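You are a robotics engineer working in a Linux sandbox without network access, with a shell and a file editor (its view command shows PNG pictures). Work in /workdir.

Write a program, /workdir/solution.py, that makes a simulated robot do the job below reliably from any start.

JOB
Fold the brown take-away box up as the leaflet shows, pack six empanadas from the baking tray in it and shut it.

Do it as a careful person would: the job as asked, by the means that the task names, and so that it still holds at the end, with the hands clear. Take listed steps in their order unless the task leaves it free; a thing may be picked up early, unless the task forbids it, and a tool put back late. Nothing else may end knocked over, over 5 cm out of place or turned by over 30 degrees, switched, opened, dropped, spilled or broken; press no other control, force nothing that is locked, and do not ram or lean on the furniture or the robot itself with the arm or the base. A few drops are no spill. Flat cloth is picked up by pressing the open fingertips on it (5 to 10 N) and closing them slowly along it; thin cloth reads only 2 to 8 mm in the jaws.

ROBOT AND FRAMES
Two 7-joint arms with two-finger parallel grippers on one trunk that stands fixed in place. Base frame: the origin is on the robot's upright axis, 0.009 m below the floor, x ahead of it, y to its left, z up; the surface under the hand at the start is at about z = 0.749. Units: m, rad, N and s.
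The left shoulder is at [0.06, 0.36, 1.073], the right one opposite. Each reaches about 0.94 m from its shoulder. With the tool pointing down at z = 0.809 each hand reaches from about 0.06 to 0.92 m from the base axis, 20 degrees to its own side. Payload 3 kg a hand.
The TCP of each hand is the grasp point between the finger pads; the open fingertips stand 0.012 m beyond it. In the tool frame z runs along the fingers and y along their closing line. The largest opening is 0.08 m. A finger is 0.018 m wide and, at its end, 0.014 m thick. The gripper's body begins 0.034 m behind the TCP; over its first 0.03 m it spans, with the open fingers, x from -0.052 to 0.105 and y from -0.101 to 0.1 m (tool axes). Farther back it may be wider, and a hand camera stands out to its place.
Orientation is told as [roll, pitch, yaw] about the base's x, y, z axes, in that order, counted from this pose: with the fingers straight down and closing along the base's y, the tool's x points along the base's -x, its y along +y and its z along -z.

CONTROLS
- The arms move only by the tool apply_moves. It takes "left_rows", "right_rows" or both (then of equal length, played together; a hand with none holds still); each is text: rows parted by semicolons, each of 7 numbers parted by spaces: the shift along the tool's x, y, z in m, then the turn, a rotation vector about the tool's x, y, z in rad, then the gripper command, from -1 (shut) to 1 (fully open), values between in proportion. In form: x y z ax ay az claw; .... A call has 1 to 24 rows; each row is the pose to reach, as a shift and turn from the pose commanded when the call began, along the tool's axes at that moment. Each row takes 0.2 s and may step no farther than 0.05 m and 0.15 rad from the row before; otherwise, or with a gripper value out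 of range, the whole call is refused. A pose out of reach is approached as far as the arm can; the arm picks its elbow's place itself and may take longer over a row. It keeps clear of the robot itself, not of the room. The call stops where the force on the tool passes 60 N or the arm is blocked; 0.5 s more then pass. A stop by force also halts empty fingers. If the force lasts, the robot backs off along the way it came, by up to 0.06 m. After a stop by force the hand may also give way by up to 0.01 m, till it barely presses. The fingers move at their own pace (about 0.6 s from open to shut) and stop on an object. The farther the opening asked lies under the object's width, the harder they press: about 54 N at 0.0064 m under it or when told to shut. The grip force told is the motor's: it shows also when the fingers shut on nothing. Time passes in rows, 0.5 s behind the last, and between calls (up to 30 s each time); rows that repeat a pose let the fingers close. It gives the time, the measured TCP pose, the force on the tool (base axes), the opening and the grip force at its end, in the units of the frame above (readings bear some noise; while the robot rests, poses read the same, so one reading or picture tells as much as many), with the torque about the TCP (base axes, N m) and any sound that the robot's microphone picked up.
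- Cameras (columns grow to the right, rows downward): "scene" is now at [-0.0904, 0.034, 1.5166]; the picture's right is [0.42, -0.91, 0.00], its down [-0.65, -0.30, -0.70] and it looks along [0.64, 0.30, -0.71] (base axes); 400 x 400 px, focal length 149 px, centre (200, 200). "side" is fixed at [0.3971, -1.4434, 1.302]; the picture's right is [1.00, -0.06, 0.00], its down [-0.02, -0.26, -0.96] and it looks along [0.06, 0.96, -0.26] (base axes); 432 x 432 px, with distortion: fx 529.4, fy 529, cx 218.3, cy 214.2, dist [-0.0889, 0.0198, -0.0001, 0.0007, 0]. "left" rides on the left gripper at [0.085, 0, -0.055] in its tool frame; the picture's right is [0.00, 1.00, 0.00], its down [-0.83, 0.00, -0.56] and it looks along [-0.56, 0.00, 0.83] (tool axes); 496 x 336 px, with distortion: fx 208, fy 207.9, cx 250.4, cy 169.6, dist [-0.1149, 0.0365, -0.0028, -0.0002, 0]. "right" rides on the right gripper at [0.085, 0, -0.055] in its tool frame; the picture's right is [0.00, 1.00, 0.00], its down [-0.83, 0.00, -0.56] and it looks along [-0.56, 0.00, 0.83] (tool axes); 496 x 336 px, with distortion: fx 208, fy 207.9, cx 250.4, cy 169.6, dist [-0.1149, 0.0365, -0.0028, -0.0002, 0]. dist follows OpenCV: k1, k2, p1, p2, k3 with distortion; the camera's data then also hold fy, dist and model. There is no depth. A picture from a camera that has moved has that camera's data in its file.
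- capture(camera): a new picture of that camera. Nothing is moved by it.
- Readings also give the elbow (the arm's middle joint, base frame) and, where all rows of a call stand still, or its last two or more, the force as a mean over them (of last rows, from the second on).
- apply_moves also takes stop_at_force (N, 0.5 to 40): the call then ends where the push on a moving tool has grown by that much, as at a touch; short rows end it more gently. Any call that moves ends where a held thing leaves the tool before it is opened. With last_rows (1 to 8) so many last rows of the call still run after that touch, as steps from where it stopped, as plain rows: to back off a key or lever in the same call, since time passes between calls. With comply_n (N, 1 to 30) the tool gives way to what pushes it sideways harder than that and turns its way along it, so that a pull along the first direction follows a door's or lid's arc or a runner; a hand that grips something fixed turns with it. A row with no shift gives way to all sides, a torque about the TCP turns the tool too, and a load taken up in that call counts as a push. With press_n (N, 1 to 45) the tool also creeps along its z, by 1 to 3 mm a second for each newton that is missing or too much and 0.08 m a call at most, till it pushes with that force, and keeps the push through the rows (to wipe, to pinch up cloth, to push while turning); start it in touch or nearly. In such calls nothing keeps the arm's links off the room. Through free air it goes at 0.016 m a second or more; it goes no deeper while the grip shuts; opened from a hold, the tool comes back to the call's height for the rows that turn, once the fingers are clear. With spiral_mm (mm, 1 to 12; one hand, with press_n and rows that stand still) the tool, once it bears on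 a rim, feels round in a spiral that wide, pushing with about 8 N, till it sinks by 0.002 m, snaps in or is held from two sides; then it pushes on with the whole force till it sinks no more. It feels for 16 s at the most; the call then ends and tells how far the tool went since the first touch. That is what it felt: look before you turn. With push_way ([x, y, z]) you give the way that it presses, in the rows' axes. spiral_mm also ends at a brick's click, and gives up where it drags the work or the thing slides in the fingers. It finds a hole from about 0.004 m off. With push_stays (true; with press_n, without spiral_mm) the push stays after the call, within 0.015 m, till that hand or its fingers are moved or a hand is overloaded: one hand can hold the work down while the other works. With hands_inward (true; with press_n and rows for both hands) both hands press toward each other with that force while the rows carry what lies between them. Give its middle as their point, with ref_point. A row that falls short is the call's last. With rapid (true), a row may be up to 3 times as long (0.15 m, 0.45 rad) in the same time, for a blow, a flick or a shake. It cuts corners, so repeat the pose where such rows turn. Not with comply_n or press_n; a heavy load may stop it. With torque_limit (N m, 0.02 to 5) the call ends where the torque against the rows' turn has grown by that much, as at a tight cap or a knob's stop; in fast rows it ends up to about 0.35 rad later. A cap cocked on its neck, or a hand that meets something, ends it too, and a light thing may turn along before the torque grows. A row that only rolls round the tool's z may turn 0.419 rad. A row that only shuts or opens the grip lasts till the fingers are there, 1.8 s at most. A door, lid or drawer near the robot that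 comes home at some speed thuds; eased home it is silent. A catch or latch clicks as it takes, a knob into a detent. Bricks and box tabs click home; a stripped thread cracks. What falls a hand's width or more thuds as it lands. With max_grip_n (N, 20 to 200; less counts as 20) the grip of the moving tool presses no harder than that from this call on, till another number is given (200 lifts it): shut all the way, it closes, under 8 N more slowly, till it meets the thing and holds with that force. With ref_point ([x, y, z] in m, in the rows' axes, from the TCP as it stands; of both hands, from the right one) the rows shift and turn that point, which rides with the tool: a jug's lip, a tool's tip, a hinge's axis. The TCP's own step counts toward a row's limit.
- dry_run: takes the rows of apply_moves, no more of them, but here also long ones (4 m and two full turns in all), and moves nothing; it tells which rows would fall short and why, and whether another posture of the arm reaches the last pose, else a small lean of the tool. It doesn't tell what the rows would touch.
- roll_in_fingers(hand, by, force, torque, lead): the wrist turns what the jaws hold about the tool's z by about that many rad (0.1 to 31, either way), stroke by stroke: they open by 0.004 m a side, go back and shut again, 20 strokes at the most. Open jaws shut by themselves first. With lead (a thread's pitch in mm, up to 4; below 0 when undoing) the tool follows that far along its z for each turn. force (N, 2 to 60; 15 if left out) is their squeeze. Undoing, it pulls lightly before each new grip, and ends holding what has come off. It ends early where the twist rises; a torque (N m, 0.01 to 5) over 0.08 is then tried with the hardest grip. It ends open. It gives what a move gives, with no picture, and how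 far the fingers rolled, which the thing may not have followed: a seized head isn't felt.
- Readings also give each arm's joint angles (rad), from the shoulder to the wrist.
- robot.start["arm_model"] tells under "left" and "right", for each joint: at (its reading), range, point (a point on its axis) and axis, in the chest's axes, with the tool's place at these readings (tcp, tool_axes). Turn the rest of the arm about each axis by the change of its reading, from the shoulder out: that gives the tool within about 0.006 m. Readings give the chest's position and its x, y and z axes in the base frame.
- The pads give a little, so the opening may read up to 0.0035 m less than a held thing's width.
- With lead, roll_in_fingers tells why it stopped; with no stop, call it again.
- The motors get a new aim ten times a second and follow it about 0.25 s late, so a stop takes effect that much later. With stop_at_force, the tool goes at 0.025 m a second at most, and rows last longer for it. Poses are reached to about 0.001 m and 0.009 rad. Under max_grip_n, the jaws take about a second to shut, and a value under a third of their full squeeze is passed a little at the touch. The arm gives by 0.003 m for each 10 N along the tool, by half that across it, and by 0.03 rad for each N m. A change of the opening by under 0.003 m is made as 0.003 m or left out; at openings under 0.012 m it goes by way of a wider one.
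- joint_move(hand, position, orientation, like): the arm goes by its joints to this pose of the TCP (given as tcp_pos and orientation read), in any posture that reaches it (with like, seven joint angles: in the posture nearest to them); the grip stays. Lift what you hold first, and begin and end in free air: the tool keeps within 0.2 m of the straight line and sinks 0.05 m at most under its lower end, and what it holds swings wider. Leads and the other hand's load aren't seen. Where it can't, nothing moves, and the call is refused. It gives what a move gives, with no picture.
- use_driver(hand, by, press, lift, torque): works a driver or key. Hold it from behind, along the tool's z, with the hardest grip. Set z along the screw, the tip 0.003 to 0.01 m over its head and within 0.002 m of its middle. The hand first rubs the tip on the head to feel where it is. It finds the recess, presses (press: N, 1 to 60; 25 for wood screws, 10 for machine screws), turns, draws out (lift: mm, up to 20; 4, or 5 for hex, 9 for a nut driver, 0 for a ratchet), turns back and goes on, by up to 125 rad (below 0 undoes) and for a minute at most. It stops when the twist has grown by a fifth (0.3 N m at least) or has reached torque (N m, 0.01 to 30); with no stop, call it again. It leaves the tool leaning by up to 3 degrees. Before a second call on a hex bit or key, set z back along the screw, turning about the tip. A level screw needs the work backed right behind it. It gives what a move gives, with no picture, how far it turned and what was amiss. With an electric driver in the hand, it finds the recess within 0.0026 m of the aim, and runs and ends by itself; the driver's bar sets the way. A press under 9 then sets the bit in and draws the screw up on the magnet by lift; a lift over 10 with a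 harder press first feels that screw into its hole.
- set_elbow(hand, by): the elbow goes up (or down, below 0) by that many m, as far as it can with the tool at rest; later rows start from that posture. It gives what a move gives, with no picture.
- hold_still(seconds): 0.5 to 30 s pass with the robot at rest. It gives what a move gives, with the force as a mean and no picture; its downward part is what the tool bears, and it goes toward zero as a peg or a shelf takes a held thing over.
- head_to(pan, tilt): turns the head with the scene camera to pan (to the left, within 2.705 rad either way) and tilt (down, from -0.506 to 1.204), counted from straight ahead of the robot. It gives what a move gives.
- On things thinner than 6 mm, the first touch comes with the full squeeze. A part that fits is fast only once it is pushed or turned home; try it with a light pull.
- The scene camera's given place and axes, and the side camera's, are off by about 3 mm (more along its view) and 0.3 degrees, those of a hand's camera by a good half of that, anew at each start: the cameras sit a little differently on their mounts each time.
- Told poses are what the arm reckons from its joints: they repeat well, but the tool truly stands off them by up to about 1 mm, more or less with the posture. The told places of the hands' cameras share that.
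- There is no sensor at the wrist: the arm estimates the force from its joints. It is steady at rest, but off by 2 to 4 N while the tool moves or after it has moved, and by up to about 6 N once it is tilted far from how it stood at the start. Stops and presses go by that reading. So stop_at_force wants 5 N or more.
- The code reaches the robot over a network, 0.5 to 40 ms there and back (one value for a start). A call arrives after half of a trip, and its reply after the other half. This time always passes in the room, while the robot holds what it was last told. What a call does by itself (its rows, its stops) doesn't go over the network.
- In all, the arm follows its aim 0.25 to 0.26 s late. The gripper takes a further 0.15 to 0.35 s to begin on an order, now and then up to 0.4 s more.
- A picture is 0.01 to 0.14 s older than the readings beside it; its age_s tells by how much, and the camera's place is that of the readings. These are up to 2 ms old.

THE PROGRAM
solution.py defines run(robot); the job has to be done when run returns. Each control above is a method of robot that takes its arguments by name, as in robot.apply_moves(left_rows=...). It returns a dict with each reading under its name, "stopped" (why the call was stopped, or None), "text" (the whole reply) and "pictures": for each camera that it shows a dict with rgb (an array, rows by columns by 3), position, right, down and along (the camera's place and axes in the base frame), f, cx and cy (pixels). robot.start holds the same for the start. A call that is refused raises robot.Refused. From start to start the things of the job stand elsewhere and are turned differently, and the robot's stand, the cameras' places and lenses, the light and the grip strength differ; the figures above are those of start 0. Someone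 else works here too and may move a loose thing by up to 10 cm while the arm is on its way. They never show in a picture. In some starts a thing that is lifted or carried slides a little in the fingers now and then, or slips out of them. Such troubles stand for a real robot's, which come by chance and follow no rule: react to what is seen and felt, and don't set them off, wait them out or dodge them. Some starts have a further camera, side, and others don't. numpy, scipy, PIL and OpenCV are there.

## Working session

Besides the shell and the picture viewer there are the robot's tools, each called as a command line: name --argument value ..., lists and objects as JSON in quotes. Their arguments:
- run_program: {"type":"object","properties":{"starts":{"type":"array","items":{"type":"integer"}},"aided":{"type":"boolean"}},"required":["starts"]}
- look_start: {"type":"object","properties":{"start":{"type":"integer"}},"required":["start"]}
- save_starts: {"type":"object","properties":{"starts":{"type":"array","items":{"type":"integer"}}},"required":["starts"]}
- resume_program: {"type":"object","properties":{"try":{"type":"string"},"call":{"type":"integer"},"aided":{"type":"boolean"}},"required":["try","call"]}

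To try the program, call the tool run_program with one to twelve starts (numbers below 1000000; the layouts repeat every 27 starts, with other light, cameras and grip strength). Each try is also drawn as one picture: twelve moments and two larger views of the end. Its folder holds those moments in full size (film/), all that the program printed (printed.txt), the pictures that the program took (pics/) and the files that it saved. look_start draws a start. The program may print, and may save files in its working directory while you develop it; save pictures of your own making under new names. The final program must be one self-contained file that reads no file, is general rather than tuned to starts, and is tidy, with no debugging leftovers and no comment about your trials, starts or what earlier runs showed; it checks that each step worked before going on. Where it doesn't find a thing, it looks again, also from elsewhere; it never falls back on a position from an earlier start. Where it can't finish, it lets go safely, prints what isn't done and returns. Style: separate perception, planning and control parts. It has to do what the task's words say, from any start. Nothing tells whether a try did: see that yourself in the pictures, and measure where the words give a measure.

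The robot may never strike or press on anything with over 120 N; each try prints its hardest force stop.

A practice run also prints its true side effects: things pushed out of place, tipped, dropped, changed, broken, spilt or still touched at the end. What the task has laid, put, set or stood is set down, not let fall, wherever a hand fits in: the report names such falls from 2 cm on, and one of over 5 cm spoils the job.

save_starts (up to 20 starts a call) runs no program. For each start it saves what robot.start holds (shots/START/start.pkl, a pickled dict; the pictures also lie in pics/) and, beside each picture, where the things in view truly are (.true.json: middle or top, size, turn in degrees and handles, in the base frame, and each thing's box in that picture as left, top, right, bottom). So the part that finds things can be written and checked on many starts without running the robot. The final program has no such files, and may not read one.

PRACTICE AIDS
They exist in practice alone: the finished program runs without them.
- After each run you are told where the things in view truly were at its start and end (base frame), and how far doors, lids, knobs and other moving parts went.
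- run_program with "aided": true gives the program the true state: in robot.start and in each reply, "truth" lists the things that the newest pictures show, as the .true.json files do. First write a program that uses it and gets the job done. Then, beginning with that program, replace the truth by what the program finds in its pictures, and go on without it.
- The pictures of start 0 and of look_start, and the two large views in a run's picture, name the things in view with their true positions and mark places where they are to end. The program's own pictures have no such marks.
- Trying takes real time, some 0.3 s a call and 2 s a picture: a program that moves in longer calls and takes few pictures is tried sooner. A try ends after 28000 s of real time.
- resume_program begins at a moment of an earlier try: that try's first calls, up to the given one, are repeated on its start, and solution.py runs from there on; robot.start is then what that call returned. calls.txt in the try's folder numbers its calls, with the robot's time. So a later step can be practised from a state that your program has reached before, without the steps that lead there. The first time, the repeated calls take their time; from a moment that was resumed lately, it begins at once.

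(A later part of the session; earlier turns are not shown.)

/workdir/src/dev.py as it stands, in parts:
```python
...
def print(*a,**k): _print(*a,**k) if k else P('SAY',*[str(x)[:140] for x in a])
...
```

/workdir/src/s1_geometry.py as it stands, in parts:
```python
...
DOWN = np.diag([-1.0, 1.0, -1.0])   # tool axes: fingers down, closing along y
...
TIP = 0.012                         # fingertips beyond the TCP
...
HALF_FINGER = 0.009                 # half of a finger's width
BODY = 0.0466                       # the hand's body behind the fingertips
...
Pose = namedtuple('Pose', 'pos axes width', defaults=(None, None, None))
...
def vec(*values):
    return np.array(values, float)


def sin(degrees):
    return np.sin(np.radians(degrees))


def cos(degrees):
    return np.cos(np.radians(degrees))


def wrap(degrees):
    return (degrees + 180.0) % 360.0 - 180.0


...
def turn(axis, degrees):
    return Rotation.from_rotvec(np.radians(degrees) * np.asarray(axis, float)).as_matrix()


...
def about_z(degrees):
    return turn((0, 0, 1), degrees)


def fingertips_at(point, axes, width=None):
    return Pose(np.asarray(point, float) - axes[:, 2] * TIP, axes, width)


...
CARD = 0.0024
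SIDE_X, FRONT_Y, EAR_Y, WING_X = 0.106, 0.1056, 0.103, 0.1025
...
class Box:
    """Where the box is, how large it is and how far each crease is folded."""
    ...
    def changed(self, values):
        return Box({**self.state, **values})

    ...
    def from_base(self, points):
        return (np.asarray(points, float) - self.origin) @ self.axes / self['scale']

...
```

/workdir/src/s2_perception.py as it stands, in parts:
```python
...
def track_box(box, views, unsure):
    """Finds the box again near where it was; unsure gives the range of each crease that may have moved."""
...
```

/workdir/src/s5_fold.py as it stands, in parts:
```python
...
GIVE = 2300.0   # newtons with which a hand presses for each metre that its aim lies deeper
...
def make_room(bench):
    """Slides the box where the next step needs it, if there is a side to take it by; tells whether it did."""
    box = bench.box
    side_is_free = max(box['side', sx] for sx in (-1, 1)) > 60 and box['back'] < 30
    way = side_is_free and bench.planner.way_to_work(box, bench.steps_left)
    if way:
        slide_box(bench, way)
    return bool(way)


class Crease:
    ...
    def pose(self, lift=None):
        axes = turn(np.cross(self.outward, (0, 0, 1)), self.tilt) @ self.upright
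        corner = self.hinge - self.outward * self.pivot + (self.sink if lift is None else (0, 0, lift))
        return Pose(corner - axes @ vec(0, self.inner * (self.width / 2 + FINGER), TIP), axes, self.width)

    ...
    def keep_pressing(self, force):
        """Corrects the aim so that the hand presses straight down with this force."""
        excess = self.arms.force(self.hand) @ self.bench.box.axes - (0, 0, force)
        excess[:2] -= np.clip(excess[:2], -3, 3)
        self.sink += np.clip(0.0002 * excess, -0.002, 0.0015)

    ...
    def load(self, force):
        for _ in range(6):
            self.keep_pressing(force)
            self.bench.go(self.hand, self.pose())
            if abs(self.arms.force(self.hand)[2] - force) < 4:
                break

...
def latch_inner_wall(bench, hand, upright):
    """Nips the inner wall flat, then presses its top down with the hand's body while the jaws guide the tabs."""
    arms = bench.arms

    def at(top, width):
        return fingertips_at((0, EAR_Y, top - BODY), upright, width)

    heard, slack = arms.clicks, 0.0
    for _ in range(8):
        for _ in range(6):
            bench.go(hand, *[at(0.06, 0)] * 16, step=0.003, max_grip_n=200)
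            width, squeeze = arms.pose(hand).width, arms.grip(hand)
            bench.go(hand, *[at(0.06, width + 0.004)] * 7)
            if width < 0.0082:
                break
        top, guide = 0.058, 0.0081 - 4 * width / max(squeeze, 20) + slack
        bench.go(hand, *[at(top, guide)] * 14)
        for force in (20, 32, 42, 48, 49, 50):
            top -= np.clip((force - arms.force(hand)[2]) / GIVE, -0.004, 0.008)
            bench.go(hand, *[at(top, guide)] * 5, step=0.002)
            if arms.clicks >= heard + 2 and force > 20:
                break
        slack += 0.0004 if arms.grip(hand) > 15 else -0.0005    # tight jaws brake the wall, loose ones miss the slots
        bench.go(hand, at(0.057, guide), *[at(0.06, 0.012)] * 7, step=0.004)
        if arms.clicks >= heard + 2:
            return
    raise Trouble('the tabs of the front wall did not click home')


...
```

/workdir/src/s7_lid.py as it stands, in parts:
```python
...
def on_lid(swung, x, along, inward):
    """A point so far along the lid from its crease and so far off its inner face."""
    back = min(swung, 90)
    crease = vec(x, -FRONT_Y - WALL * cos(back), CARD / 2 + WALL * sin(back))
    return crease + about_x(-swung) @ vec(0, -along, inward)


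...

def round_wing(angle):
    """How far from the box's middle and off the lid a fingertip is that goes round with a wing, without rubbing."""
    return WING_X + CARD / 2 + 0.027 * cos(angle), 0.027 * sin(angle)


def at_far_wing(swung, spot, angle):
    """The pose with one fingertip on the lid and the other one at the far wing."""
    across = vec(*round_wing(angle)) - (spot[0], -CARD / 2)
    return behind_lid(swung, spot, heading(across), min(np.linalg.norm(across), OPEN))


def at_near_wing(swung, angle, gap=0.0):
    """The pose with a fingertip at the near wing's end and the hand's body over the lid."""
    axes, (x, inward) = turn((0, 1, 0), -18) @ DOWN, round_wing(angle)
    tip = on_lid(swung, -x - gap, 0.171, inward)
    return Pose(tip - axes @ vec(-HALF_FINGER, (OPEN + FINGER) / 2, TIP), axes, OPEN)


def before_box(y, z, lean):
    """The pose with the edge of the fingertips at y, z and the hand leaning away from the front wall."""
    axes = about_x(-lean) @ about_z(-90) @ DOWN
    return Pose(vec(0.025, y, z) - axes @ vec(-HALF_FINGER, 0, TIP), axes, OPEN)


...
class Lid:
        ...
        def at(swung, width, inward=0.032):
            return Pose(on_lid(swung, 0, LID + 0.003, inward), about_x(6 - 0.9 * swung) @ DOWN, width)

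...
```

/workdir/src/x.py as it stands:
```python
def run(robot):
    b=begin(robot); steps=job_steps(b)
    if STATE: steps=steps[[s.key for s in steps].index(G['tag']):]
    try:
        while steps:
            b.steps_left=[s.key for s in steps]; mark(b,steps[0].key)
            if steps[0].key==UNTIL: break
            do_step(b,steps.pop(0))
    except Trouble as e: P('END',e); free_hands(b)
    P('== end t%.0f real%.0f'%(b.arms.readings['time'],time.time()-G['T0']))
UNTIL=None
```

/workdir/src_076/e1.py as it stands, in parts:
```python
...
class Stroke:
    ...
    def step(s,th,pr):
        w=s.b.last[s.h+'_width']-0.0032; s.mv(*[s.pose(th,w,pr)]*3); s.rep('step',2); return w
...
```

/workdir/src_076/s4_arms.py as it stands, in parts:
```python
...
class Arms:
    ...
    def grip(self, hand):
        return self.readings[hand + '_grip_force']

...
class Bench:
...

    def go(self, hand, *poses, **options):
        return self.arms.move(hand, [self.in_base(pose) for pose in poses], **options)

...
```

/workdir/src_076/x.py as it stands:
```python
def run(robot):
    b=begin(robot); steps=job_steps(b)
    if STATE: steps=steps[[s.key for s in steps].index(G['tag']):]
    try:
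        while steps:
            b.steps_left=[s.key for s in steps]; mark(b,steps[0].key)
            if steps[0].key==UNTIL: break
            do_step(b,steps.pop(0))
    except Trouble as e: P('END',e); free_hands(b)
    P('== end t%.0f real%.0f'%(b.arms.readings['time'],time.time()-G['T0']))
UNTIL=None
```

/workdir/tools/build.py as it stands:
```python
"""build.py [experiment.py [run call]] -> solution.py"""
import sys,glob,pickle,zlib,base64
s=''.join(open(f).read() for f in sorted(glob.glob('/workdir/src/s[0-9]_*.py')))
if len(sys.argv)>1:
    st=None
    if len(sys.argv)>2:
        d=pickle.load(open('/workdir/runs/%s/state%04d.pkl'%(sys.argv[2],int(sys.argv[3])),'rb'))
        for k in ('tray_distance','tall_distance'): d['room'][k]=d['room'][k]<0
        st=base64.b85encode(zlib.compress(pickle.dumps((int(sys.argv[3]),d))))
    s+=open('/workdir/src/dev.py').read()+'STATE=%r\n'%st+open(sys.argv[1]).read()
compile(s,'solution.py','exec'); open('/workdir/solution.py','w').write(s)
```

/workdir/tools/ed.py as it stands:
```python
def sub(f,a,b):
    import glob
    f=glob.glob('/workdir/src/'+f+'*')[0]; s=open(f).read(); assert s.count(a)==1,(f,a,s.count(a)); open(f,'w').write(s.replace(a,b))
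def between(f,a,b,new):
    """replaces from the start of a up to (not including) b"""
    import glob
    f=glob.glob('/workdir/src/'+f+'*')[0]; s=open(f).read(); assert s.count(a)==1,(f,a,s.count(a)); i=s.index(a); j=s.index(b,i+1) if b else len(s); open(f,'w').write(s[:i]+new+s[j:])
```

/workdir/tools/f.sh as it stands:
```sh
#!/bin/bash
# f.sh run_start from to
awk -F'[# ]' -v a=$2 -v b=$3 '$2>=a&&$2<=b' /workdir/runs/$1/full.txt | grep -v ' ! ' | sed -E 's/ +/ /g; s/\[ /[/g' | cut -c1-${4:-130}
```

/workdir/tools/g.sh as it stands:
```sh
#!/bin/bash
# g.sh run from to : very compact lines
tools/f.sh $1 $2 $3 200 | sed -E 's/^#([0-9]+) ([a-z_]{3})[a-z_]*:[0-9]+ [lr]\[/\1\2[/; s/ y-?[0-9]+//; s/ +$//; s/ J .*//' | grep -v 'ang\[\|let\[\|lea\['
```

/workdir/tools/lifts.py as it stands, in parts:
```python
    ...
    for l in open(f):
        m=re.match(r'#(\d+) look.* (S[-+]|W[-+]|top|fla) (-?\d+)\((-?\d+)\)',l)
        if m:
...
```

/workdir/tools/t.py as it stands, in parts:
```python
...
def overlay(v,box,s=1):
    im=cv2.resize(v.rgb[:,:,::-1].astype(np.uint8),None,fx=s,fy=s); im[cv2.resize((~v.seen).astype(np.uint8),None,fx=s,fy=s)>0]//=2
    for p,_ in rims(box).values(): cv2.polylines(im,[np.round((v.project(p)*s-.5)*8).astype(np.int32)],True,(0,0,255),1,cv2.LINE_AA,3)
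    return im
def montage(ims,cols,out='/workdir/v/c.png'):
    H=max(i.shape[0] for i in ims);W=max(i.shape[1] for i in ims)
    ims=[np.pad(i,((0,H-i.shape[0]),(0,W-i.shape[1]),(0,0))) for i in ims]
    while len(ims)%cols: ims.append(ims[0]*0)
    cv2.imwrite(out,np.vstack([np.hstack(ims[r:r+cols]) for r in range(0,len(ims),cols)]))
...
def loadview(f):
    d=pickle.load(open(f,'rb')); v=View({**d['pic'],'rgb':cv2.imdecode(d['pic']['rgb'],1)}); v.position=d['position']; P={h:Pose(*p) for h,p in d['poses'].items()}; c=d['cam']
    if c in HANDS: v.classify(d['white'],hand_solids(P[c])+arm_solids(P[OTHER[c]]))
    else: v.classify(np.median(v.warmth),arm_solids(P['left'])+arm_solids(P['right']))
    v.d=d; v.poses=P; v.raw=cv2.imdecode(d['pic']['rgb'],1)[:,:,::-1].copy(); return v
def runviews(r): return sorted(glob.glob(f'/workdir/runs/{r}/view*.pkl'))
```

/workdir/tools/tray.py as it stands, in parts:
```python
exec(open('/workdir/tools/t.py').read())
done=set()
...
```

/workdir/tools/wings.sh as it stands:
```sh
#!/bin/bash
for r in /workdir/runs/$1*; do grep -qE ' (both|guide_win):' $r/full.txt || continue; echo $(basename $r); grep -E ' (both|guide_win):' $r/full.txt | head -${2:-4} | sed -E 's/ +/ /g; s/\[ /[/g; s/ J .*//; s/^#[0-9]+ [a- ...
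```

```bash
cd /workdir && cp -r src src_079 && cat > /tmp/e.py <<'EOF'
exec(open('/workdir/tools/ed.py').read())
between('s7','def at_near_wing','def before_box','''def at_near_wing(swung, angle, gap=0.0):
    """The pose with one pad's corner on the near wing and the other pad before its end, so that it can't slip away."""
    axes, width = about_z(-20) @ turn((0, 1, 0), -18) @ DOWN, 0.026
    x, inward = round_wing(angle, 0.029)
    tip = on_lid(swung, -x - gap, 0.171, inward)
    return Pose(tip - axes @ vec(-HALF_FINGER, -width / 2, TIP), axes, width)


''')
between('s7','def round_wing','def at_far_wing','''def round_wing(angle, radius):
    """How far from the box's middle and off the lid a fingertip is that goes round with a wing, without rubbing."""
    return WING_X + CARD / 2 + radius * cos(angle), radius * sin(angle)


''')
sub('s7','vec(*round_wing(angle))','vec(*round_wing(angle, 0.027))')
sub('s5',"box['back'] < 30","box['back'] + box['lid'] < 75")
EOF
python /tmp/e.py && python tools/build.py src/x.py 079_start26 1235
```

```text
(no output)
```

resume_program --try "079_start26" --call 1235 --aided true

```text
start 26: the program ran to its end; ended at 2021 s after 68 calls; force stops 0; side effects: none; picture: runs/080_start26/film.png
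truly, at the start (base frame, m): brown take-away box middle [0.566, 0.131, 0.748], turned 173.0 degrees; empanada middle [0.351, 0.559, 0.761], turned 26.0 degrees; brown take-away box inside top [0.566, 0.13, 0.749], turned 173.0 degrees; empanada middle [0.485, 0.543, 0.761], turned 23.0 degrees; empanada middle [0.448, 0.612, 0.761], turned 30.0 degrees; empanada middle [0.546, 0.664, 0.761], turned 25.0 degrees; empanada middle [0.387, 0.491, 0.761], turned 31.0 degrees; empanada middle [0.582, 0.595, 0.761], turned 32.0 degrees; baking tray middle [0.466, 0.578, 0.751], turned 118.0 degrees; brown take-away box right back ear middle [0.419, 0.017, 0.748], turned to 0.0 degrees (shut 90.0, open 0.0); brown take-away box right side middle [0.435, 0.148, 0.748], turned to 0.0 degrees (shut 90.0, open 0.0); brown take-away box back wall middle [0.55, 0.0, 0.748], turned to -0.0 degrees (shut 90.0, open 0.0); brown take-away box right front ear middle [0.451, 0.279, 0.748], turned to -0.0 degrees (shut 90.0, open 0.0); brown take-away box right lid wing middle [0.411, -0.115, 0.748], turned to 0.0 degrees (shut 90.0, open 0.0); brown take-away box inner wall middle [0.59, 0.32, 0.748], turned to -0.0 degrees (shut 90.0, open 0.0); brown take-away box lid middle [0.534, -0.126, 0.748], turned to 0.0 degrees (shut 90.0, open 0.0)
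truly, at the end (base frame, m): brown take-away box middle [0.527, 0.11, 0.748], turned -171.0 degrees; empanada middle [0.581, 0.037, 0.76], turned 16.0 degrees; brown take-away box inside top [0.527, 0.109, 0.749], turned -171.0 degrees; empanada middle [0.564, 0.172, 0.76], turned 13.0 degrees; empanada middle [0.575, 0.111, 0.76], turned 10.0 degrees; empanada middle [0.491, 0.03, 0.76], turned 10.0 degrees; empanada middle [0.47, 0.16, 0.76], turned 10.0 degrees; empanada middle [0.481, 0.096, 0.76], turned 11.0 degrees; brown take-away box wall top middle [0.51, 0.212, 0.801], turned to 82.4 degrees (shut 90.0, open 0.0); brown take-away box right front ear middle [0.434, 0.199, 0.774], turned to 89.6 degrees (shut 90.0, open 0.0); brown take-away box front wall middle [0.51, 0.215, 0.774], turned to 89.5 degrees (shut 90.0, open 0.0); brown take-away box inner wall middle [0.511, 0.208, 0.775], turned to 96.8 degrees (shut 90.0, open 0.0); brown take-away box lid flap middle [0.511, 0.206, 0.774], turned to 89.6 degrees (shut 90.0, open 0.0); brown take-away box lid middle [0.528, 0.106, 0.798], turned to 90.8 degrees (shut 90.0, open 0.0); brown take-away box left front ear middle [0.587, 0.224, 0.774], turned to 89.6 degrees (shut 90.0, open 0.0); brown take-away box right lid wing middle [0.425, 0.093, 0.777], turned to 88.0 degrees (shut 90.0, open 0.0)
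truly, parts that move: brown take-away box right back ear turns from 90 (shut) to 0 (open) degrees: 0 at the start, -5.4 to 154.9 on the way, 90 at the end; brown take-away box right side turns from 90 (shut) to 0 (open) degrees: 0 at the start, 0 to 138.5 on the way, 89.3 at the end; brown take-away box back wall turns from 90 (shut) to 0 (open) degrees: -0 at the start, -1.4 to 90.5 on the way, 90.4 at the end; brown take-away box right front ear turns from 90 (shut) to 0 (open) degrees: -0 at the start, -5.4 to 154.4 on the way, 89.6 at the end; brown take-away box right lid wing turns from 90 (shut) to 0 (open) degrees: 0 at the start, 0 to 105.4 on the way, 88 at the end; brown take-away box inner wall turns from 90 (shut) to 0 (open) degrees: -0 at the start, -0 to 127.4 on the way, 96.8 at the end; brown take-away box lid turns from 90 (shut) to 0 (open) degrees: 0 at the start, -2 to 90.8 on the way, 90.8 at the end; brown take-away box lid flap turns from 90 (shut) to 0 (open) degrees: 0 at the start, 0 to 152.1 on the way, 89.6 at the end
```

```bash
cd /workdir; tools/wings.sh 080 6; tools/l.sh 1 | cut -c1-300; echo; tools/l.sh 7 | grep -A8 '079_start1$' | cut -c1-400
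```

```text
080_start26
 F[-5 0 2] d[-3 3 0] y0 W+=93 W-=105 lid=32; F[-4 1 0] d[-2 5 0] y2 W-=105 lid=44 fla=84; F[-3 0 1] d[0 5 0] y2 W+=97 W-=100 lid=56 fla=80; F[-1 3 -1] d[4 8 0] y2 W+=87 W-=87;
--- 080_start26
|#1235lid 0 -1 S-:89(0) S+:89(0) E++:83(0) bac:18(0) -5 44,158 90 55 87 87 80; 41,139 90 79 87 87 96; 87 88 41,139 90 91 88 87 90; |#1303 end t2020 real1913

--- 079_start1
1.0000 d[ 0 -1 0] y-0  |#8side,-1 -1 6 25 41 82 |#157side,1 slid [ 0.55 -0.00] 19  0 -0 -0 -0 11 34 80 |#335ears,1 |#361ears,-1 |#387 1 13 31 68 |#497front~
#602 SAY Trying again to lock the front wall: the tabs of the front wall did not click home 50 !#627:roll_inner_wall:65N
#627 SAY Trying again to lock the front wall: stopped in row 8 (left hand): the force on the tool passed its limit at 65 N (the readings are from aft !#653:roll_inner_wall:63N
#653 END stopped in row 8 (left hand): the force on the tool passed its limit at 63 N (the readings are from after the stop); the commanded pose is now the measured one |#655 end t1020 real1297
--- 079_start12
1.0000 d[-1 0 0] y0  |#8side,-1 -1 8 34 80 |#151side,1 slid [ 0.47 -0.31] -8  -2 -4 -5 -3 S+:6(12) 33
#348 look 0.82 d[-10  -3   0] y-0 S- 66(81) S+ 89(79) |#348ears,1
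#350 look 0.85 d[-12   0   0] y-0
```

```bash
cd /workdir && python - <<'EOF'
exec(open('/workdir/tools/ed.py').read())
sub('s7','round_wing(angle, 0.029)','round_wing(angle, 0.028)')
EOF
tools/g.sh 079_start1 497 560 | cut -c1-120
```

```text
#497 look 0.88 d[2 1 0] top 68(1) inn 0(74)
#497 == front t619 real711
498hol[0 185 149] t-0.1 F[1 -1 -2] w79.9/80.0 g0
499hol[0 -183 149] t-0.0 F[1 0 0] w79.4/80.0 g0
#500 look 0.98 d[0 -1 0]
501hol[-1 -185 22] t-0.1 F[0 0 0] w79.4/80.0 g0
502hol[-1 -186 14] t0.0 F[-11 0 25] w79.7/80.0 g0
503rai[1 164 150] t0.0 F[0 2 0] w79.9/80.0 g0
#504 look 0.90 d[2 2 0]
505rai[0 164 35] t0.0 F[-1 -1 2] w70.1/70.0 g0
506pin[0 165 35] t-0.4 F[-2 2 0] w2.4/0.0 g20 inn=88 top=3
507rai[0 101 92] t-13.4 F[-2 3 8] w2.4/0.0 g20 inn=19 top=-2 fro=88 E++=89
508rai[0 100 92] t-13.4 F[-2 2 8] w2.4/0.0 g20
509rai[0 139 80] t-7.8 F[1 1 5] w2.4/0.0 g19 inn=48 top=-0 fro=51 E++=88
510rai[0 138 80] t-7.9 F[0 0 1] w40.3/40.0 g0 fro=48
511rai[0 132 128] t-7.4 F[0 -2 0] w40.3/40.0 g0
512rol[-1 200 67] t34.8 F[-1 1 0] w40.3/42.0 g0
513rol[0 99 67] t34.7 F[-1 4 3] w40.6/42.0 g1 top=4 inn=70 fro=91 E-+=91 E++=95
514rol[0 95 67] t12.7 F[-5 10 22] w31.2/32.0 g0 top=8 inn=83 E-+=92 E++=97
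515rol[1 94 61] t4.8 F[-5 13 30] w31.4/32.0 g0 top=9 inn=98 E-+=91 E++=95
516rol[0 93 56] t4.2 F[-3 7 19] w31.9/32.0 g1 top=12 inn=104 E++=91
517rol[0 94 51] t0.5 F[-5 8 23] w28.8/28.0 g5 d[3 2 0] inn=112 top=16
518rol[0 94 47] t0.5 F[0 5 16] w28.6/28.0 g4 inn=117 top=17
519rol[0 96 43] t0.1 F[-1 6 19] w24.7/24.0 g6 inn=120 top=24
520rol[0 96 40] t0.4 F[-1 0 1] w24.5/24.0 g4 top=28 E-+=90 E++=90
521rol[1 96 34] t-0.0 F[0 3 9] w24.5/24.0 g4 inn=125
522rol[1 96 29] t0.0 F[0 2 9] w24.5/24.0 g4 inn=126 top=29
523lat[0 104 26] t-0.2 F[-1 4 6] w7.4/0.0 g33 inn=124 top=56
524lat[0 104 26] t-0.2 F[-1 -3 2] w11.8/11.4 g1 inn=122 top=54
525lat[0 104 24] t-0.5 F[0 3 3] w7.4/7.2 g28 inn=123 top=56
526lat[0 104 24] t-0.3 F[-5 11 21] w7.4/7.2 g28 inn=123 top=57
527lat[0 104 24] t-0.1 F[-8 15 33] w7.4/7.2 g28 inn=122 top=58
528lat[1 104 23] t-0.1 F[-7 16 38] w7.4/7.2 g28
529lat[1 104 22] t-0.1 F[-10 20 49] w7.4/7.2 g28 inn=121 top=59
530lat[1 104 22] t-0.1 F[-10 20 49] w7.4/7.2 g28
531lat[1 104 22] t-0.1 F[-10 19 49] w7.4/7.2 g28
532lat[0 103 26] t-0.2 F[0 -1 -1] w11.8/12.0 g1 d[2 2 1] t1 inn=120 top=54
533lat[0 104 25] t-0.4 F[2 2 1] w7.4/0.0 g48 d[2 2 1] inn=123 top=57
534lat[0 103 25] t0.2 F[0 -2 1] w11.5/11.4 g1 inn=122 top=52
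535lat[0 104 24] t-0.3 F[0 1 2] w7.4/7.9 g48 d[3 1 0] inn=123 top=56
536lat[0 104 23] t-0.1 F[-2 7 21] w7.4/7.9 g48 inn=122 top=57
537lat[0 104 23] t-0.1 F[-5 10 28] w7.4/7.9 g48
538lat[0 104 23] t0.0 F[-8 15 43] w7.4/7.9 g48 inn=122 top=58
539lat[1 103 23] t0.1 F[-11 16 48] w7.4/7.9 g48
540lat[1 103 22] t0.1 F[-11 15 54] w7.4/7.9 g48 inn=120 top=60
541lat[1 103 22] t0.1 F[-10 14 48] w7.4/7.9 g48 inn=118 top=62
542lat[0 103 25] t-0.1 F[1 0 0] w11.8/12.0 g1 d[3 3 1] inn=116 top=58 lid=1
543lat[0 104 25] t-0.3 F[1 3 1] w7.4/0.0 g28 d[2 2 1] inn=121 top=59
544lat[0 103 25] t-0.3 F[0 -2 0] w11.8/11.4 g0 d[2 2 0] inn=119 top=55 lid=0
545lat[0 104 24] t-0.3 F[1 1 0] w8.2/7.9 g3 d[2 1 0] inn=122 top=57
546lat[1 104 22] t-0.1 F[-5 6 17] w8.4/7.9 g4 inn=120 top=58
547lat[1 103 22] t-0.1 F[-8 11 31] w9.1/7.9 g8 inn=113 top=65
548lat[1 103 22] t0.2 F[-8 12 42] w9.6/7.9 g14 inn=107 top=71
549lat[1 103 22] t0.3 F[-9 16 47] w9.6/7.9 g14
550lat[1 103 22] t0.3 F[-10 15 52] w9.6/7.9 g13
551lat[2 103 22] t0.3 F[-9 15 52] w9.6/7.9 g13
552lat[0 103 25] t-0.1 F[-2 -2 -1] w12.0/12.0 g1 d[1 0 1] t1 fro=90 inn=114 top=63
553lat[0 103 25] t-0.3 F[0 2 1] w7.4/0.0 g48 inn=117
554lat[0 103 25] t-0.2 F[1 -1 0] w11.8/11.4 g1 d[1 1 1] inn=116 top=60
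555lat[0 103 23] t-0.2 F[-1 1 1] w7.7/7.8 g2 d[1 0 0] inn=119
556lat[0 103 22] t0.0 F[-3 6 17] w8.4/7.8 g5 inn=115 top=64
557lat[0 103 22] t0.0 F[-7 8 31] w8.9/7.8 g8 inn=108 top=70
558lat[0 102 22] t0.1 F[-10 13 43] w9.1/7.8 g9
559lat[0 102 22] t0.2 F[-11 14 48] w9.4/7.8 g9
560lat[0 102 22] t0.2 F[-11 14 48] w9.4/7.8 g9
```

```bash
cd /workdir && for r in 079_start2 079_start3 079_start4 079_start26 079_start12 076_start19 076_start7 076_start13 075_start0 075_start5 075_start17; do echo $r $(grep -c 'latch_inn' runs/$r/full.txt) $(grep -B1 'click, click' runs/$r/full.txt | head -1 | sed -E 's/ +/ /g; s/\[ /[/g; s/ J .*//'| cut -c1-110); done
```

```text
079_start2 37 #859 latch_inn:1372 l[1 103 21] t-0.1 F[-9 5 32] w8.4/8.3 g6 inn=96 top=84
079_start3 19 #528 latch_inn:1372 l[1 103 22] t0.0 F[-5 6 45] w8.2/6.0 g11 d[0 -1 1] y-0 inn=96 top=85
079_start4 18 #491 latch_inn:1372 l[3 100 20] t0.0 F[-4 3 36] w8.7/7.0 g7 fro=90 inn=95 top=84
079_start26 9 #565 latch_inn:1372 l[3 102 21] t0.2 F[-8 0 45] w8.1/6.7 g12 d[3 -1 0] y-0 inn=96 top=84 lid=1
079_start12 18 #662 latch_inn:1372 l[3 100 21] t0.2 F[-7 7 34] w8.1/6.0 g10 d[2 -2 0] y-0 inn=97 top=84
076_start19 18 #580 latch_inn:1329 l[3 101 20] t0.1 F[-5 3 37] w8.5/6.1 g8 d[5 -2 -1] y-1 fro=90 inn=95 top=85
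076_start7 19 #412 latch_inn:1329 l[4 102 20] t0.2 F[-12 6 46] w7.9/6.6 g13 fro=90 inn=96 top=84
076_start13 10 #402 latch_inn:1329 l[2 101 21] t0.1 F[-5 4 37] w8.8/7.6 g10 d[3 -1 0] y-0 fro=90 inn=96 top=84
075_start0 18 #806 latch_inn:1322 l[1 103 23] t0.5 F[-9 16 40] w8.0/7.0 g32 d[0 0 0] y1 inn=98 top=83
075_start5 11 #478 latch_inn:1322 l[3 105 19] t0.7 F[-14 0 45] w8.9/7.4 g9 d[1 2 -1] y-0 inn=96 top=83 E++=90
075_start17 8 #664 latch_inn:1322 l[2 104 20] t0.3 F[-12 2 40] w9.0/7.0 g8 inn=95 top=85
```

```bash
cd /workdir && tools/g.sh 079_start1 561 604 | awk 'NR%1==0' | cut -c1-100 | awk '{print}' | sed -n '1,44p' | grep -v 'w11\.' | awk 'NR%2==1'; echo; echo "--- 079_start2"; tools/g.sh 079_start2 822 860 | cut -c1-100 | grep -v 'w11\.'
```

```text
561lat[0 102 22] t0.3 F[-11 15 50] w9.4/7.8 g9
563lat[0 103 25] t0.0 F[0 1 1] w7.7/0.0 g48 inn=115
566lat[0 104 23] t0.0 F[-4 7 18] w7.4/7.3 g37
568lat[0 103 23] t0.1 F[-11 15 44] w7.7/7.3 g37 top=62
570lat[0 103 22] t0.1 F[-12 17 49] w7.7/7.3 g37
573lat[0 104 25] t-0.2 F[1 1 0] w7.4/0.0 g48 d[1 1 1] inn=118
576lat[0 103 23] t-0.1 F[-4 6 17] w8.4/7.7 g5 inn=115 top=64
578lat[0 103 22] t0.1 F[-11 12 43] w9.1/7.7 g9
580lat[0 103 22] t0.1 F[-12 13 48] w9.4/7.7 g8 d[1 0 0]
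582lat[0 103 25] t0.1 F[0 -3 0] w12.2/12.0 g1 d[1 0 1] t1 inn=111 top=66
585lat[0 104 23] t-0.1 F[1 1 0] w7.7/7.2 g35 d[1 1 0] inn=117
587lat[0 104 23] t0.1 F[-8 12 34] w7.7/7.2 g35
589lat[1 103 23] t0.2 F[-9 16 48] w7.7/7.2 g35 inn=116 top=64
591lat[1 103 22] t0.1 F[-10 16 50] w7.7/7.2 g35
595lat[0 104 23] t-0.1 F[0 0 1] w7.7/7.6 g2 d[1 1 0] inn=118 lid=0
597lat[0 103 22] t0.0 F[-7 10 32] w8.9/7.6 g7 inn=108 top=70
599lat[0 103 22] t0.2 F[-11 13 49] w9.1/7.6 g8
601lat[0 103 22] t0.2 F[-11 13 48] w9.1/7.6 g8
#602 SAY Trying again to lock the front wall: the tabs of the front wall did not click home

--- 079_start2
822rol[0 98 67] t-35.1 F[-1 1 3] w40.6/42.0 g1 top=4 inn=72 fro=90 E++=91 E-+=93
823rol[1 95 65] t-12.6 F[-3 3 18] w32.5/32.0 g0 top=6 inn=90
824rol[3 92 57] t-5.0 F[-2 3 18] w33.1/32.0 g3 inn=103 top=11 E-+=91
825rol[3 93 50] t-0.6 F[-1 0 21] w29.3/28.0 g6 inn=112 top=18
826rol[3 95 48] t0.0 F[-3 1 30] w24.9/24.0 g7 inn=115 top=23
827rol[4 98 49] t-0.8 F[-1 1 1] w24.4/24.0 g2 d[2 4 0] top=19 inn=120 fro=90 E++=90 E-+=90
828rol[1 97 38] t-0.2 F[2 3 6] w24.6/24.0 g6 d[1 3 0] inn=123 fro=90 top=26 E-+=90 E++=90
829rol[0 97 31] t-0.2 F[-1 2 5] w24.4/24.0 g4 inn=126 top=28
830rol[0 97 26] t-0.2 F[-1 0 5] w24.4/24.0 g4 top=31
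831lat[-1 103 25] t0.2 F[0 2 3] w7.2/0.0 g49 d[1 1 0] inn=124 top=55
832lat[-1 103 25] t-0.0 F[0 1 1] w9.9/11.2 g4 d[0 2 0] top=52
834lat[0 103 24] t0.1 F[-3 1 3] w7.8/7.5 g10 d[1 1 0] inn=124 top=54
835lat[0 104 24] t0.2 F[-1 0 1] w7.5/7.5 g9 inn=122 top=57
836lat[0 103 24] t0.2 F[-7 4 19] w7.5/7.5 g9 inn=121 top=58
837lat[0 103 23] t0.2 F[-12 6 32] w7.8/7.5 g10 inn=119 top=60
838lat[2 103 23] t-0.2 F[-1 1 1] w7.8/7.5 g8 d[2 1 0] inn=110 top=71 E-+=90 E++=90
839lat[2 103 23] t-0.1 F[0 1 3] w7.5/7.5 g54
840lat[2 103 23] t-0.1 F[-9 8 42] w7.5/7.5 g54 d[3 1 0]
841lat[2 103 23] t-0.1 F[-11 9 48] w7.5/7.5 g54
842lat[2 103 23] t-0.1 F[-11 9 50] w7.5/7.5 g54
843lat[2 103 22] t-0.1 F[-11 9 50] w7.5/7.5 g54
845lat[0 103 25] t0.1 F[-1 1 1] w7.8/0.0 g32 d[1 1 1] top=68 lid=1
847lat[0 103 23] t0.0 F[0 2 1] w7.8/7.5 g11 d[1 1 0] inn=112 top=68 lid=0
848lat[0 103 23] t0.0 F[-8 5 20] w7.8/7.5 g11
849lat[1 103 22] t0.1 F[-10 8 32] w7.8/7.5 g11 inn=109 top=71
850lat[1 103 22] t0.2 F[-12 9 42] w7.8/7.5 g41 d[2 0 0] inn=102 top=78
851lat[1 102 22] t0.1 F[-12 7 46] w7.8/7.5 g41
852lat[2 103 22] t0.0 F[-13 8 49] w7.8/7.5 g42 inn=100 top=80
853lat[2 102 22] t0.0 F[-13 7 48] w7.8/7.5 g41 inn=99 top=82
855lat[0 103 25] t-0.1 F[-1 -1 0] w7.8/0.0 g54 inn=105 top=75
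857lat[0 103 23] t-0.1 F[-1 1 0] w7.8/8.3 g4 inn=107
858lat[1 103 22] t-0.2 F[-5 4 16] w8.1/8.3 g4 inn=103 top=77
859lat[1 103 21] t-0.1 F[-9 5 32] w8.4/8.3 g6 inn=96 top=84
860lat[1 103 21] t0.0 F[0 0 -1] w8.1/12.0 g4 d[1 0 0]
```

```bash
cd /workdir && python - <<'EOF'
import re,glob
for r in sorted(glob.glob('runs/07[1-9]*')):
    L=open(r+'/full.txt').read().split('\n')
    idx=[i for i,l in enumerate(L) if 'latch_inn' in l and ' ! ' not in l]
    if not idx: continue
    def last(k,upto):
        v=None
        for l in L[:upto]:
            m=re.search(re.escape(k)+r'=(-?\d+)',l)
            if m: v=m[1]
        return v
    fr=[i for i,l in enumerate(L) if '== ' in l and 'ears' in l]
    dur=[ (k,re.findall(re.escape(k)+r'=(-?\d+)',' '.join(L[idx[0]-12:idx[-1]+1]))) for k in ('S-','S+')]
    tops=[re.search(r'top=(\d+)',L[i]) for i in idx[:9]]
    print(r[5:],len(idx),'before ears',fr and (last('S-',fr[0]),last('S+',fr[0])),'before latch',last('S-',idx[0]-12),last('S+',idx[0]-12),[d for d in dur if d[1]],[m[1] for m in tops if m])
EOF
grep -E 'S[-+]=' runs/079_start1/full.txt | tail -5 | sed -E 's/ +/ /g; s/ J .*//' | cut -c1-140
```

```text
075_start0 17 before ears ('79', '81') before latch 76 78 [] ['72', '71']
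075_start17 7 before ears ('80', '80') before latch 76 76 [] ['56', '51', '56', '58', '76', '85', '83']
075_start5 9 before ears ('78', '81') before latch 75 77 [] ['55', '51', '54', '56', '58', '62', '72', '83', '82']
076_start12 17 before ears ('82', '80') before latch 78 80 [] ['56', '52', '57', '58', '60', '70', '71']
076_start13 8 before ears ('79', '79') before latch 76 76 [] ['55', '54', '57', '58', '65', '84', '82']
076_start19 17 before ears ('81', '81') before latch 77 77 [] ['56', '52', '55', '57', '64', '71']
076_start26 9 before ears ('81', '79') before latch 78 76 [] ['56', '54', '57', '58', '59', '65', '78', '84', '82']
076_start3 18 before ears ('80', '80') before latch 77 77 [] ['56', '52', '57', '58', '64', '70']
076_start7 18 before ears ('84', '81') before latch 79 78 [] ['56', '50', '56', '57', '63', '71']
079_start1 80 before ears ('83', '80') before latch 79 77 [] ['56', '54', '56', '57', '58', '59']
079_start12 17 before ears ('81', '79') before latch 78 79 [] ['56', '48', '57', '58', '70', '71']
079_start2 31 before ears ('81', '82') before latch 78 79 [] ['55', '52', '54', '57', '58', '60', '71']
079_start26 8 before ears ('81', '80') before latch 77 77 [] ['56', '49', '57', '58', '59', '74', '84', '83']
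079_start3 18 before ears ('80', '80') before latch 77 77 [] ['56', '52', '56', '58', '65', '70']
079_start4 17 before ears ('80', '79') before latch 76 76 [] ['56', '51', '57', '58', '59']
#374 fold_ear:1289 r[-102 -125 38] t-0.1 F[0 0 1] w41.8/42.0 g0 E--=89 S-=79
#381 fold_ear:1287 r[ 98 -75 38] t-0.3 F[0 0 0] w22.6/22.3 g0 E+-=153 S+=87
#383 fold_ear:1289 r[ 101 -125 38] t-0.3 F[-1 -1 -1] w41.5/42.0 g0 E+-=89 S+=77
#605 rest:1038 l[108 485 272] t0.1 F[2 0 1] w79.9/80.0 g0 S+=83 S-=83
#630 rest:1038 l[112 482 270] t-0.3 F[ 1 -2 0] w79.9/80.0 g0 S+=81
```

```bash
cd /workdir && tools/f.sh 079_start1 602 628 200 | sed -E 's/ J .*//' | grep -v 'untw\|rest:' | cut -c1-130
```

```text
#602 latch_inn:1376 l[0 103 25] t0.1 F[0 -2 -1] w12.0/12.0 g1 d[1 1 1] y1 t1 inn=111 top=66
#602 SAY Trying again to lock the front wall: the tabs of the front wall did not click home
#603 let_go:1046 l[0 104 150] t0.2 F[-1 0 0] w79.9/80.0 g0 d[1 1 0] y1 inn=72 top=39 fro=52 E-+=88
#604 let_go:1046 r[4 -185 160] t-0.1 F[0 1 0] w79.4/80.0 g0 E++=86
#607 look_arou:995 l[-70 209 309] t0.4 F[-1 0 0] w79.9/80.0 g0
#609 look_arou:995 r[-167 -180 309] t-0.5 F[-1 -1 0] w79.4/80.0 g0
#612 around 0.89 d[-1 0 0] y0
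#613 hold_down:1063 l[0 185 149] t0.0 F[1 0 0] w79.9/80.0 g0
#614 hold_down:1063 r[0 -185 149] t0.5 F[0 0 0] w79.4/80.0 g0
#615 look 0.99 d[0 0 0] y0 top 50(39)
#616 hold_down:1065 r[1 -184 22] t-0.1 F[0 -1 0] w79.4/80.0 g0
#617 hold_down:1066 r[1 -184 14] t-0.1 F[-9 0 24] w79.7/80.0 g1
#618 roll_inne:1342 l[0 200 68] t34.9 F[-1 2 -1] w42.0/42.0 g0
#619 roll_inne:1343 l[1 98 74] t34.4 F[-3 5 19] w41.3/42.0 g0 top=35 inn=64 fro=86 E-+=89 E++=112
#620 roll_inne:1348 l[1 94 67] t11.6 F[-7 3 21] w31.9/32.0 g0 top=34 inn=63 fro=87 E++=100
#621 roll_inne:1348 l[1 89 66] t3.8 F[-9 1 34] w31.9/32.0 g0 inn=64 fro=91 E++=105 E-+=94
#622 roll_inne:1348 l[1 89 66] t3.5 F[-6 2 35] w32.2/32.0 g0 top=35 fro=90 E++=101 E-+=93
#623 roll_inne:1348 l[1 90 66] t3.5 F[-7 3 34] w32.2/32.0 g0 inn=64 E++=98 E-+=92
#624 roll_inne:1348 l[1 89 65] t-0.3 F[-11 5 47] w28.3/28.0 g2 top=33 inn=71 fro=91 E++=98 E-+=95
#625 roll_inne:1348 l[1 89 65] t-0.2 F[-10 5 47] w28.6/28.0 g2 top=34 inn=70 E++=97
#626 roll_inne:1348 l[1 89 65] t-0.3 F[-9 5 46] w28.6/28.0 g2 d[1 -1 0] y0 E++=95
#627 roll_inne:1348 l[2 91 65] t-0.9 F[-1 1 3] w23.8/24.0 g1 d[1 -6 0] y0 top=36 inn=76 fro=87 E++=89 E-+=89
#627 SAY Trying again to lock the front wall: stopped in row 8 (left hand): the force on the tool passed its limit at 65 N (the re
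#628 let_go:1046 l[2 92 148] t-0.6 F[0 1 -1] w79.9/80.0 g0 inn=69 fro=52 E++=87
```

```bash
cd /workdir && cat > /tmp/e.py <<'EOF'
exec(open('/workdir/tools/ed.py').read())
between('s5','''    def at(top, width):
        return fingertips_at((0, EAR_Y''','''        slack += 0.0004''','''    def at(top, width, shift=0.0):
        return fingertips_at(vec(0, EAR_Y, top - BODY) + shift, upright, width)

    heard, slack = arms.clicks, 0.0
    for _ in range(12):
        for _ in range(6):
            bench.go(hand, *[at(0.06, 0)] * 16, step=0.003, max_grip_n=200)
            width, squeeze = arms.pose(hand).width, arms.grip(hand)
            bench.go(hand, *[at(0.06, width + 0.004)] * 7)
            if width < 0.0082:
                break
        guide, shift = 0.0081 - 4 * width / max(squeeze, 20) + slack, np.zeros(3)
        bench.go(hand, *[at(0.058, guide)] * 14)
        for force in (16, 25, 33, 40, 45, 48, 49, 50):     # straight down, since a push aside pries the jaws open
            shift += np.clip(bench.excess(hand, force) * (0.45, 0.45, 1) / GIVE, -0.008, 0.004)
            bench.go(hand, *[at(0.058, guide, shift)] * 4, step=0.002)
            if arms.clicks >= heard + 2 and force > 20:
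                break
''')
sub('s5','excess = self.arms.force(self.hand) @ self.bench.box.axes - (0, 0, force)','excess = self.bench.excess(self.hand, force)')
sub('s4','''    def go(self, hand, *poses''','''    def excess(self, hand, force):
        """By how much the force on a hand differs from that of pressing straight down so hard."""
        return self.arms.force(hand) @ self.box.axes - (0, 0, force)

    def go(self, hand, *poses''')
EOF
python /tmp/e.py
grep -hE '^#[0-9]+ (look|around|glance)' runs/07[569]*/log.txt -H | python -c "
import sys,re
for l in sys.stdin:
    m=re.search(r'd\[ *(-?\d+) +(-?\d+) +(-?\d+)\] y(-?\d+)',l)
    if m and (max(abs(int(m[1])),abs(int(m[2])))>5 or abs(int(m[4]))>2): print(re.sub(' +',' ',l.strip().replace('runs/','').replace('/log.txt',''))[:110])
"
```

```text
075_start0:#270 look 0.97 d[-6 6 0] y0 S+ 89(81)
075_start17:#340 look 0.79 d[-1 6 -1] y0 S+ 37(36)
076_start12:#746 look 0.98 d[-4 -6 0] y0
076_start26:#149 look 0.77 d[4 6 0] y-0 S- 86(81)
076_start3:#313 look 0.84 d[-8 5 1] y1 S- 69(80) S+ 88(80)
076_start7:#106 look 0.82 d[ 8 0 -1] y0
076_start7:#112 look 0.84 d[ 8 3 -1] y-0
079_start12:#348 look 0.82 d[-10 -3 0] y-0 S- 66(81) S+ 89(79)
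079_start12:#350 look 0.85 d[-12 0 0] y-0
079_start12:#356 look 0.86 d[-14 -3 0] y-0
079_start2:#334 look 0.78 d[8 8 0] y-0
079_start2:#340 look 0.74 d[11 13 0] y-0
079_start2:#537 look 0.94 d[-5 8 0] y0 S+ 88(82)
079_start2:#1432 look 0.71 d[-1 7 0] y-0 fla 87(77)
079_start26:#170 look 0.77 d[6 8 0] y-1 S- 87(81)
079_start26:#172 look 0.77 d[ 8 11 0] y-1
079_start26:#178 look 0.73 d[10 13 0] y-0
079_start3:#283 look 0.84 d[-8 4 1] y1 S- 69(80) S+ 88(80)
079_start3:#537 look 0.91 d[-2 -6 1] y0
079_start3:#544 look 0.95 d[-1 -6 1] y0
079_start3:#664 look 0.96 d[-1 -8 1] y-0
079_start3:#670 look 0.96 d[-2 -7 1] y-1 S- 78(89)
079_start4:#1107 glance 0.99 0.54 d[10 83 -1] y-15
```

```bash
cd /workdir && cat > /tmp/a.py <<'EOF'
exec(open('/workdir/tools/t.py').read())
ims=[]
for r,n in (('079_start12',346),('079_start12',348),('079_start12',356),('079_start2',340),('079_start26',178),('075_start0',270)):
    fs=[f for f in runviews(r) if abs(int(f[-8:-4])-n)<=1]
    f=min(fs,key=lambda f:abs(int(f[-8:-4])-n)); v=loadview(f)
    nxt=runviews(r)[runviews(r).index(f)+(2 if n==346 else 1)]
    b=Box(pickle.load(open(nxt,'rb'))['box']); ims.append(overlay(v,b))
montage(ims,3)
EOF
python /tmp/a.py
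```

```text
(no output)
```

View /workdir/v/c.png

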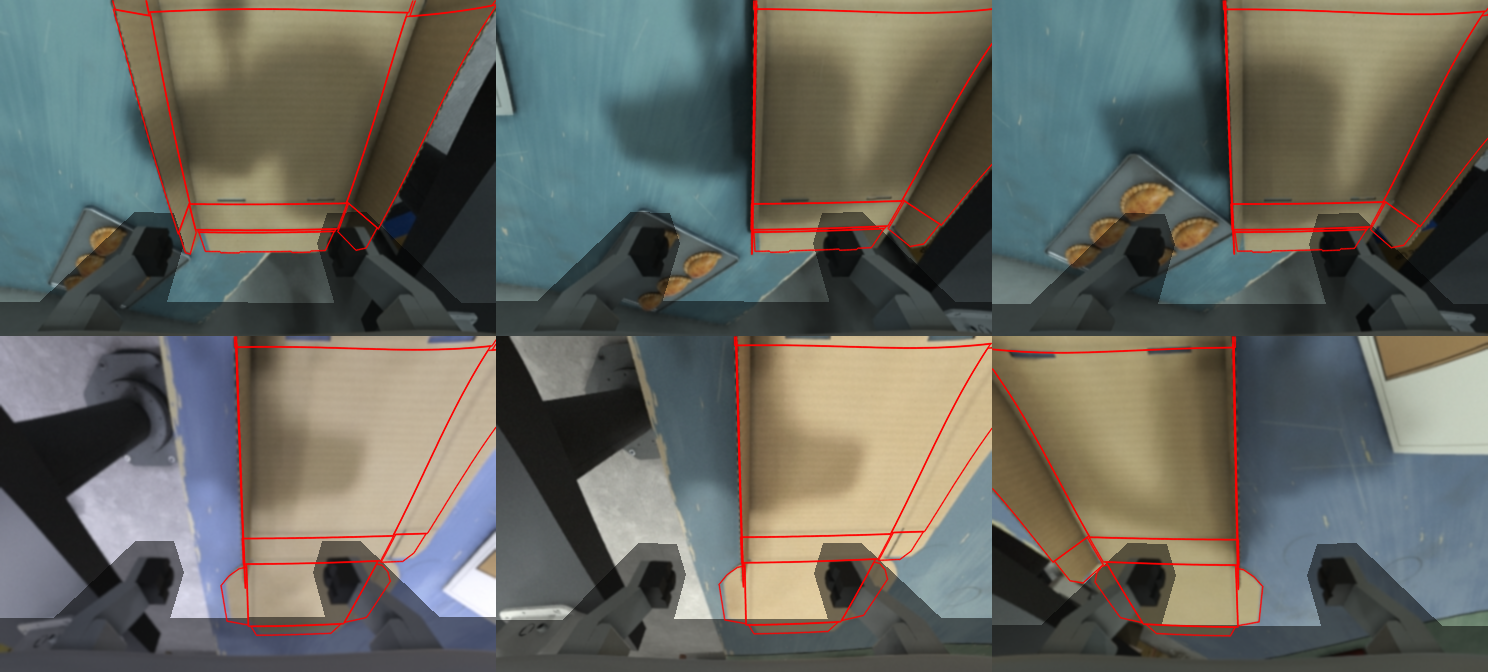

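```bash
cd /workdir && cat > tools/replay.py <<'EOF'
"""replay.py RUNGLOB : repeats each logged look of the folding steps offline (prior = own last result moved like the logged prior)"""
exec(open('/workdir/tools/t.py').read())
def SN(n): return n[:3] if isinstance(n,str) else n[0][0].upper()+''.join('-+'[x>0] for x in n[1:])
def one(r):
    full=open(r+'/full.txt').read().split('\n'); out=[]; step=None; ang={}; carry=None
    have={int(f[-8:-4]):f for f in glob.glob(r+'/view*.pkl')}
    for i,l in enumerate(full):
        for k,v in re.findall(r' (\S+)=(-?\d+)',l): ang[k]=int(v)
        m=re.match(r'#(\d+) == (.*) t\d+ real',l)
        if m: step=m[2]; step=eval(step) if step[0]=='(' else step
        if step=='pack': break
        m=re.match(r'#(\d+) look',l)
        if not m or int(m[1]) not in have: continue
        n=int(m[1]); v=loadview(have[n]); T=[t for t in v.d['truth'] if t['name']=='brown take-away box']
        prior=Box(v.d['box']); views=[v]; unsure={}
        if any(' angle:' in x for x in full[i-2:i]):
            views=[loadview(have[max(k for k in have if k<n)]),v]; unsure={step:(0,110)}
        if carry: prior=prior.changed({k:carry[k] for k in (('side',1),('side',-1)) if prior['front']<25})
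        b,a=track_box(prior,views,unsure); carry=b
        if T: out.append((os.path.basename(r),n,a,*(b.from_base(T[0]['centre'])[:2]*1e3),wrap(T[0]['yaw']+180-b['yaw']),*[b['side',s]-ang.get(SN(('side',s)),0) for s in (-1,1)],sum(b[k]-ang.get(SN(k),0)-(k=='top')*ang.get('inn',0) for k in unsure)))
    return out
if __name__=='__main__':
    from multiprocessing import Pool
    cv2.setNumThreads(1)
    R=[r for g in sys.argv[1:] for r in sorted(glob.glob('/workdir/runs/'+g))]
    with Pool(2) as p: O=sum(p.map(one,R,1),[])
    A=np.array([o[2:] for o in O]); print(len(A),'agree %.3f'%A[:,0].mean(),'rms',np.sqrt((A[:,1:]**2).mean(0)).round(2))
    for o in O:
        if max(abs(o[3]),abs(o[4]))>5.5 or abs(o[8])>6 or o[2]<0.75: print(o[0][:3]+o[0][9:].rjust(3),o[1],'%.2f'%o[2],np.round(o[3:]).astype(int))
EOF
export OMP_NUM_THREADS=1 OPENBLAS_NUM_THREADS=1; time python tools/replay.py '07[569]*'
```

```text
688 agree 0.947 rms [1.77 1.85 0.33 3.59 2.43 1.98]
075  0 270 0.97 [-6  6  0 -8  8  8]
075  0 703 0.88 [-1 -1 -1  2  0 -8]
075 12 309 0.83 [ 8 -1  0  8 -4  0]
075 12 323 0.84 [ 8 -2  0  9 -6  0]
075 17 340 0.79 [-1  6  0 -5  1  1]
075 17 632 0.88 [-1  1  0  1  2 -6]
075  5 444 0.88 [-1  1 -1  1  3 -6]
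076 12 560 0.84 [-1  1  0 -4  1 -7]
076 12 746 0.98 [-4 -6  0 -5  2  0]
076 26 149 0.77 [4 6 0 5 0 5]
076  3 313 0.84 [ -8   5   1 -11   8   8]
076  7 104 0.90 [ 4  2  0  8 -1  8]
076  7 106 0.82 [ 8  0  0  8 -1  0]
076  7 112 0.84 [ 8  3  0  8 -1  0]
076  7 356 0.95 [-1  2  0  0  1 -8]
076  7 372 0.84 [-1  1  0  0  2 -7]
079  1 497 0.88 [ 2  1  1  0  1 -7]
079 12 260 0.90 [-1 -2  0 -2 -6 -6]
079 12 348 0.82 [-10  -3   0 -15  10  10]
079 12 350 0.85 [-12   0   0 -15  12   0]
079 12 356 0.86 [-14  -3   0 -14  15   0]
079 12 620 0.90 [ 0  1  0 -6  1 -7]
079 12 845 0.91 [-2 -1  1 -4  3 -7]
079  2 332 0.82 [ 5  1 -1  8 -1  8]
079  2 334 0.78 [ 8  8  0 10 -1  0]
079  2 340 0.74 [11 13  0 13 -1  0]
079  2 537 0.94 [-5  8  0 -8  6  6]
079  2 806 0.79 [ 0  2  0 -1  3 -6]
079  2 1432 0.71 [-1  7  0 -1 -1 10]
079 26 170 0.77 [ 6  8 -1  6  0  6]
079 26 172 0.77 [ 8 11 -1  9  0  0]
079 26 178 0.73 [10 13  0 12  0  0]
079  3 283 0.84 [ -8   4   1 -11   8   8]
079  3 537 0.91 [-2 -6  0  6  2  0]
079  3 544 0.95 [-1 -6  0  2  2  0]
079  3 664 0.96 [-1 -8  0 -8  3  0]
079  3 670 0.96 [ -2  -7  -1 -11   3   0]
real	2m27.039s
user	4m50.273s
sys	0m0.686s
```

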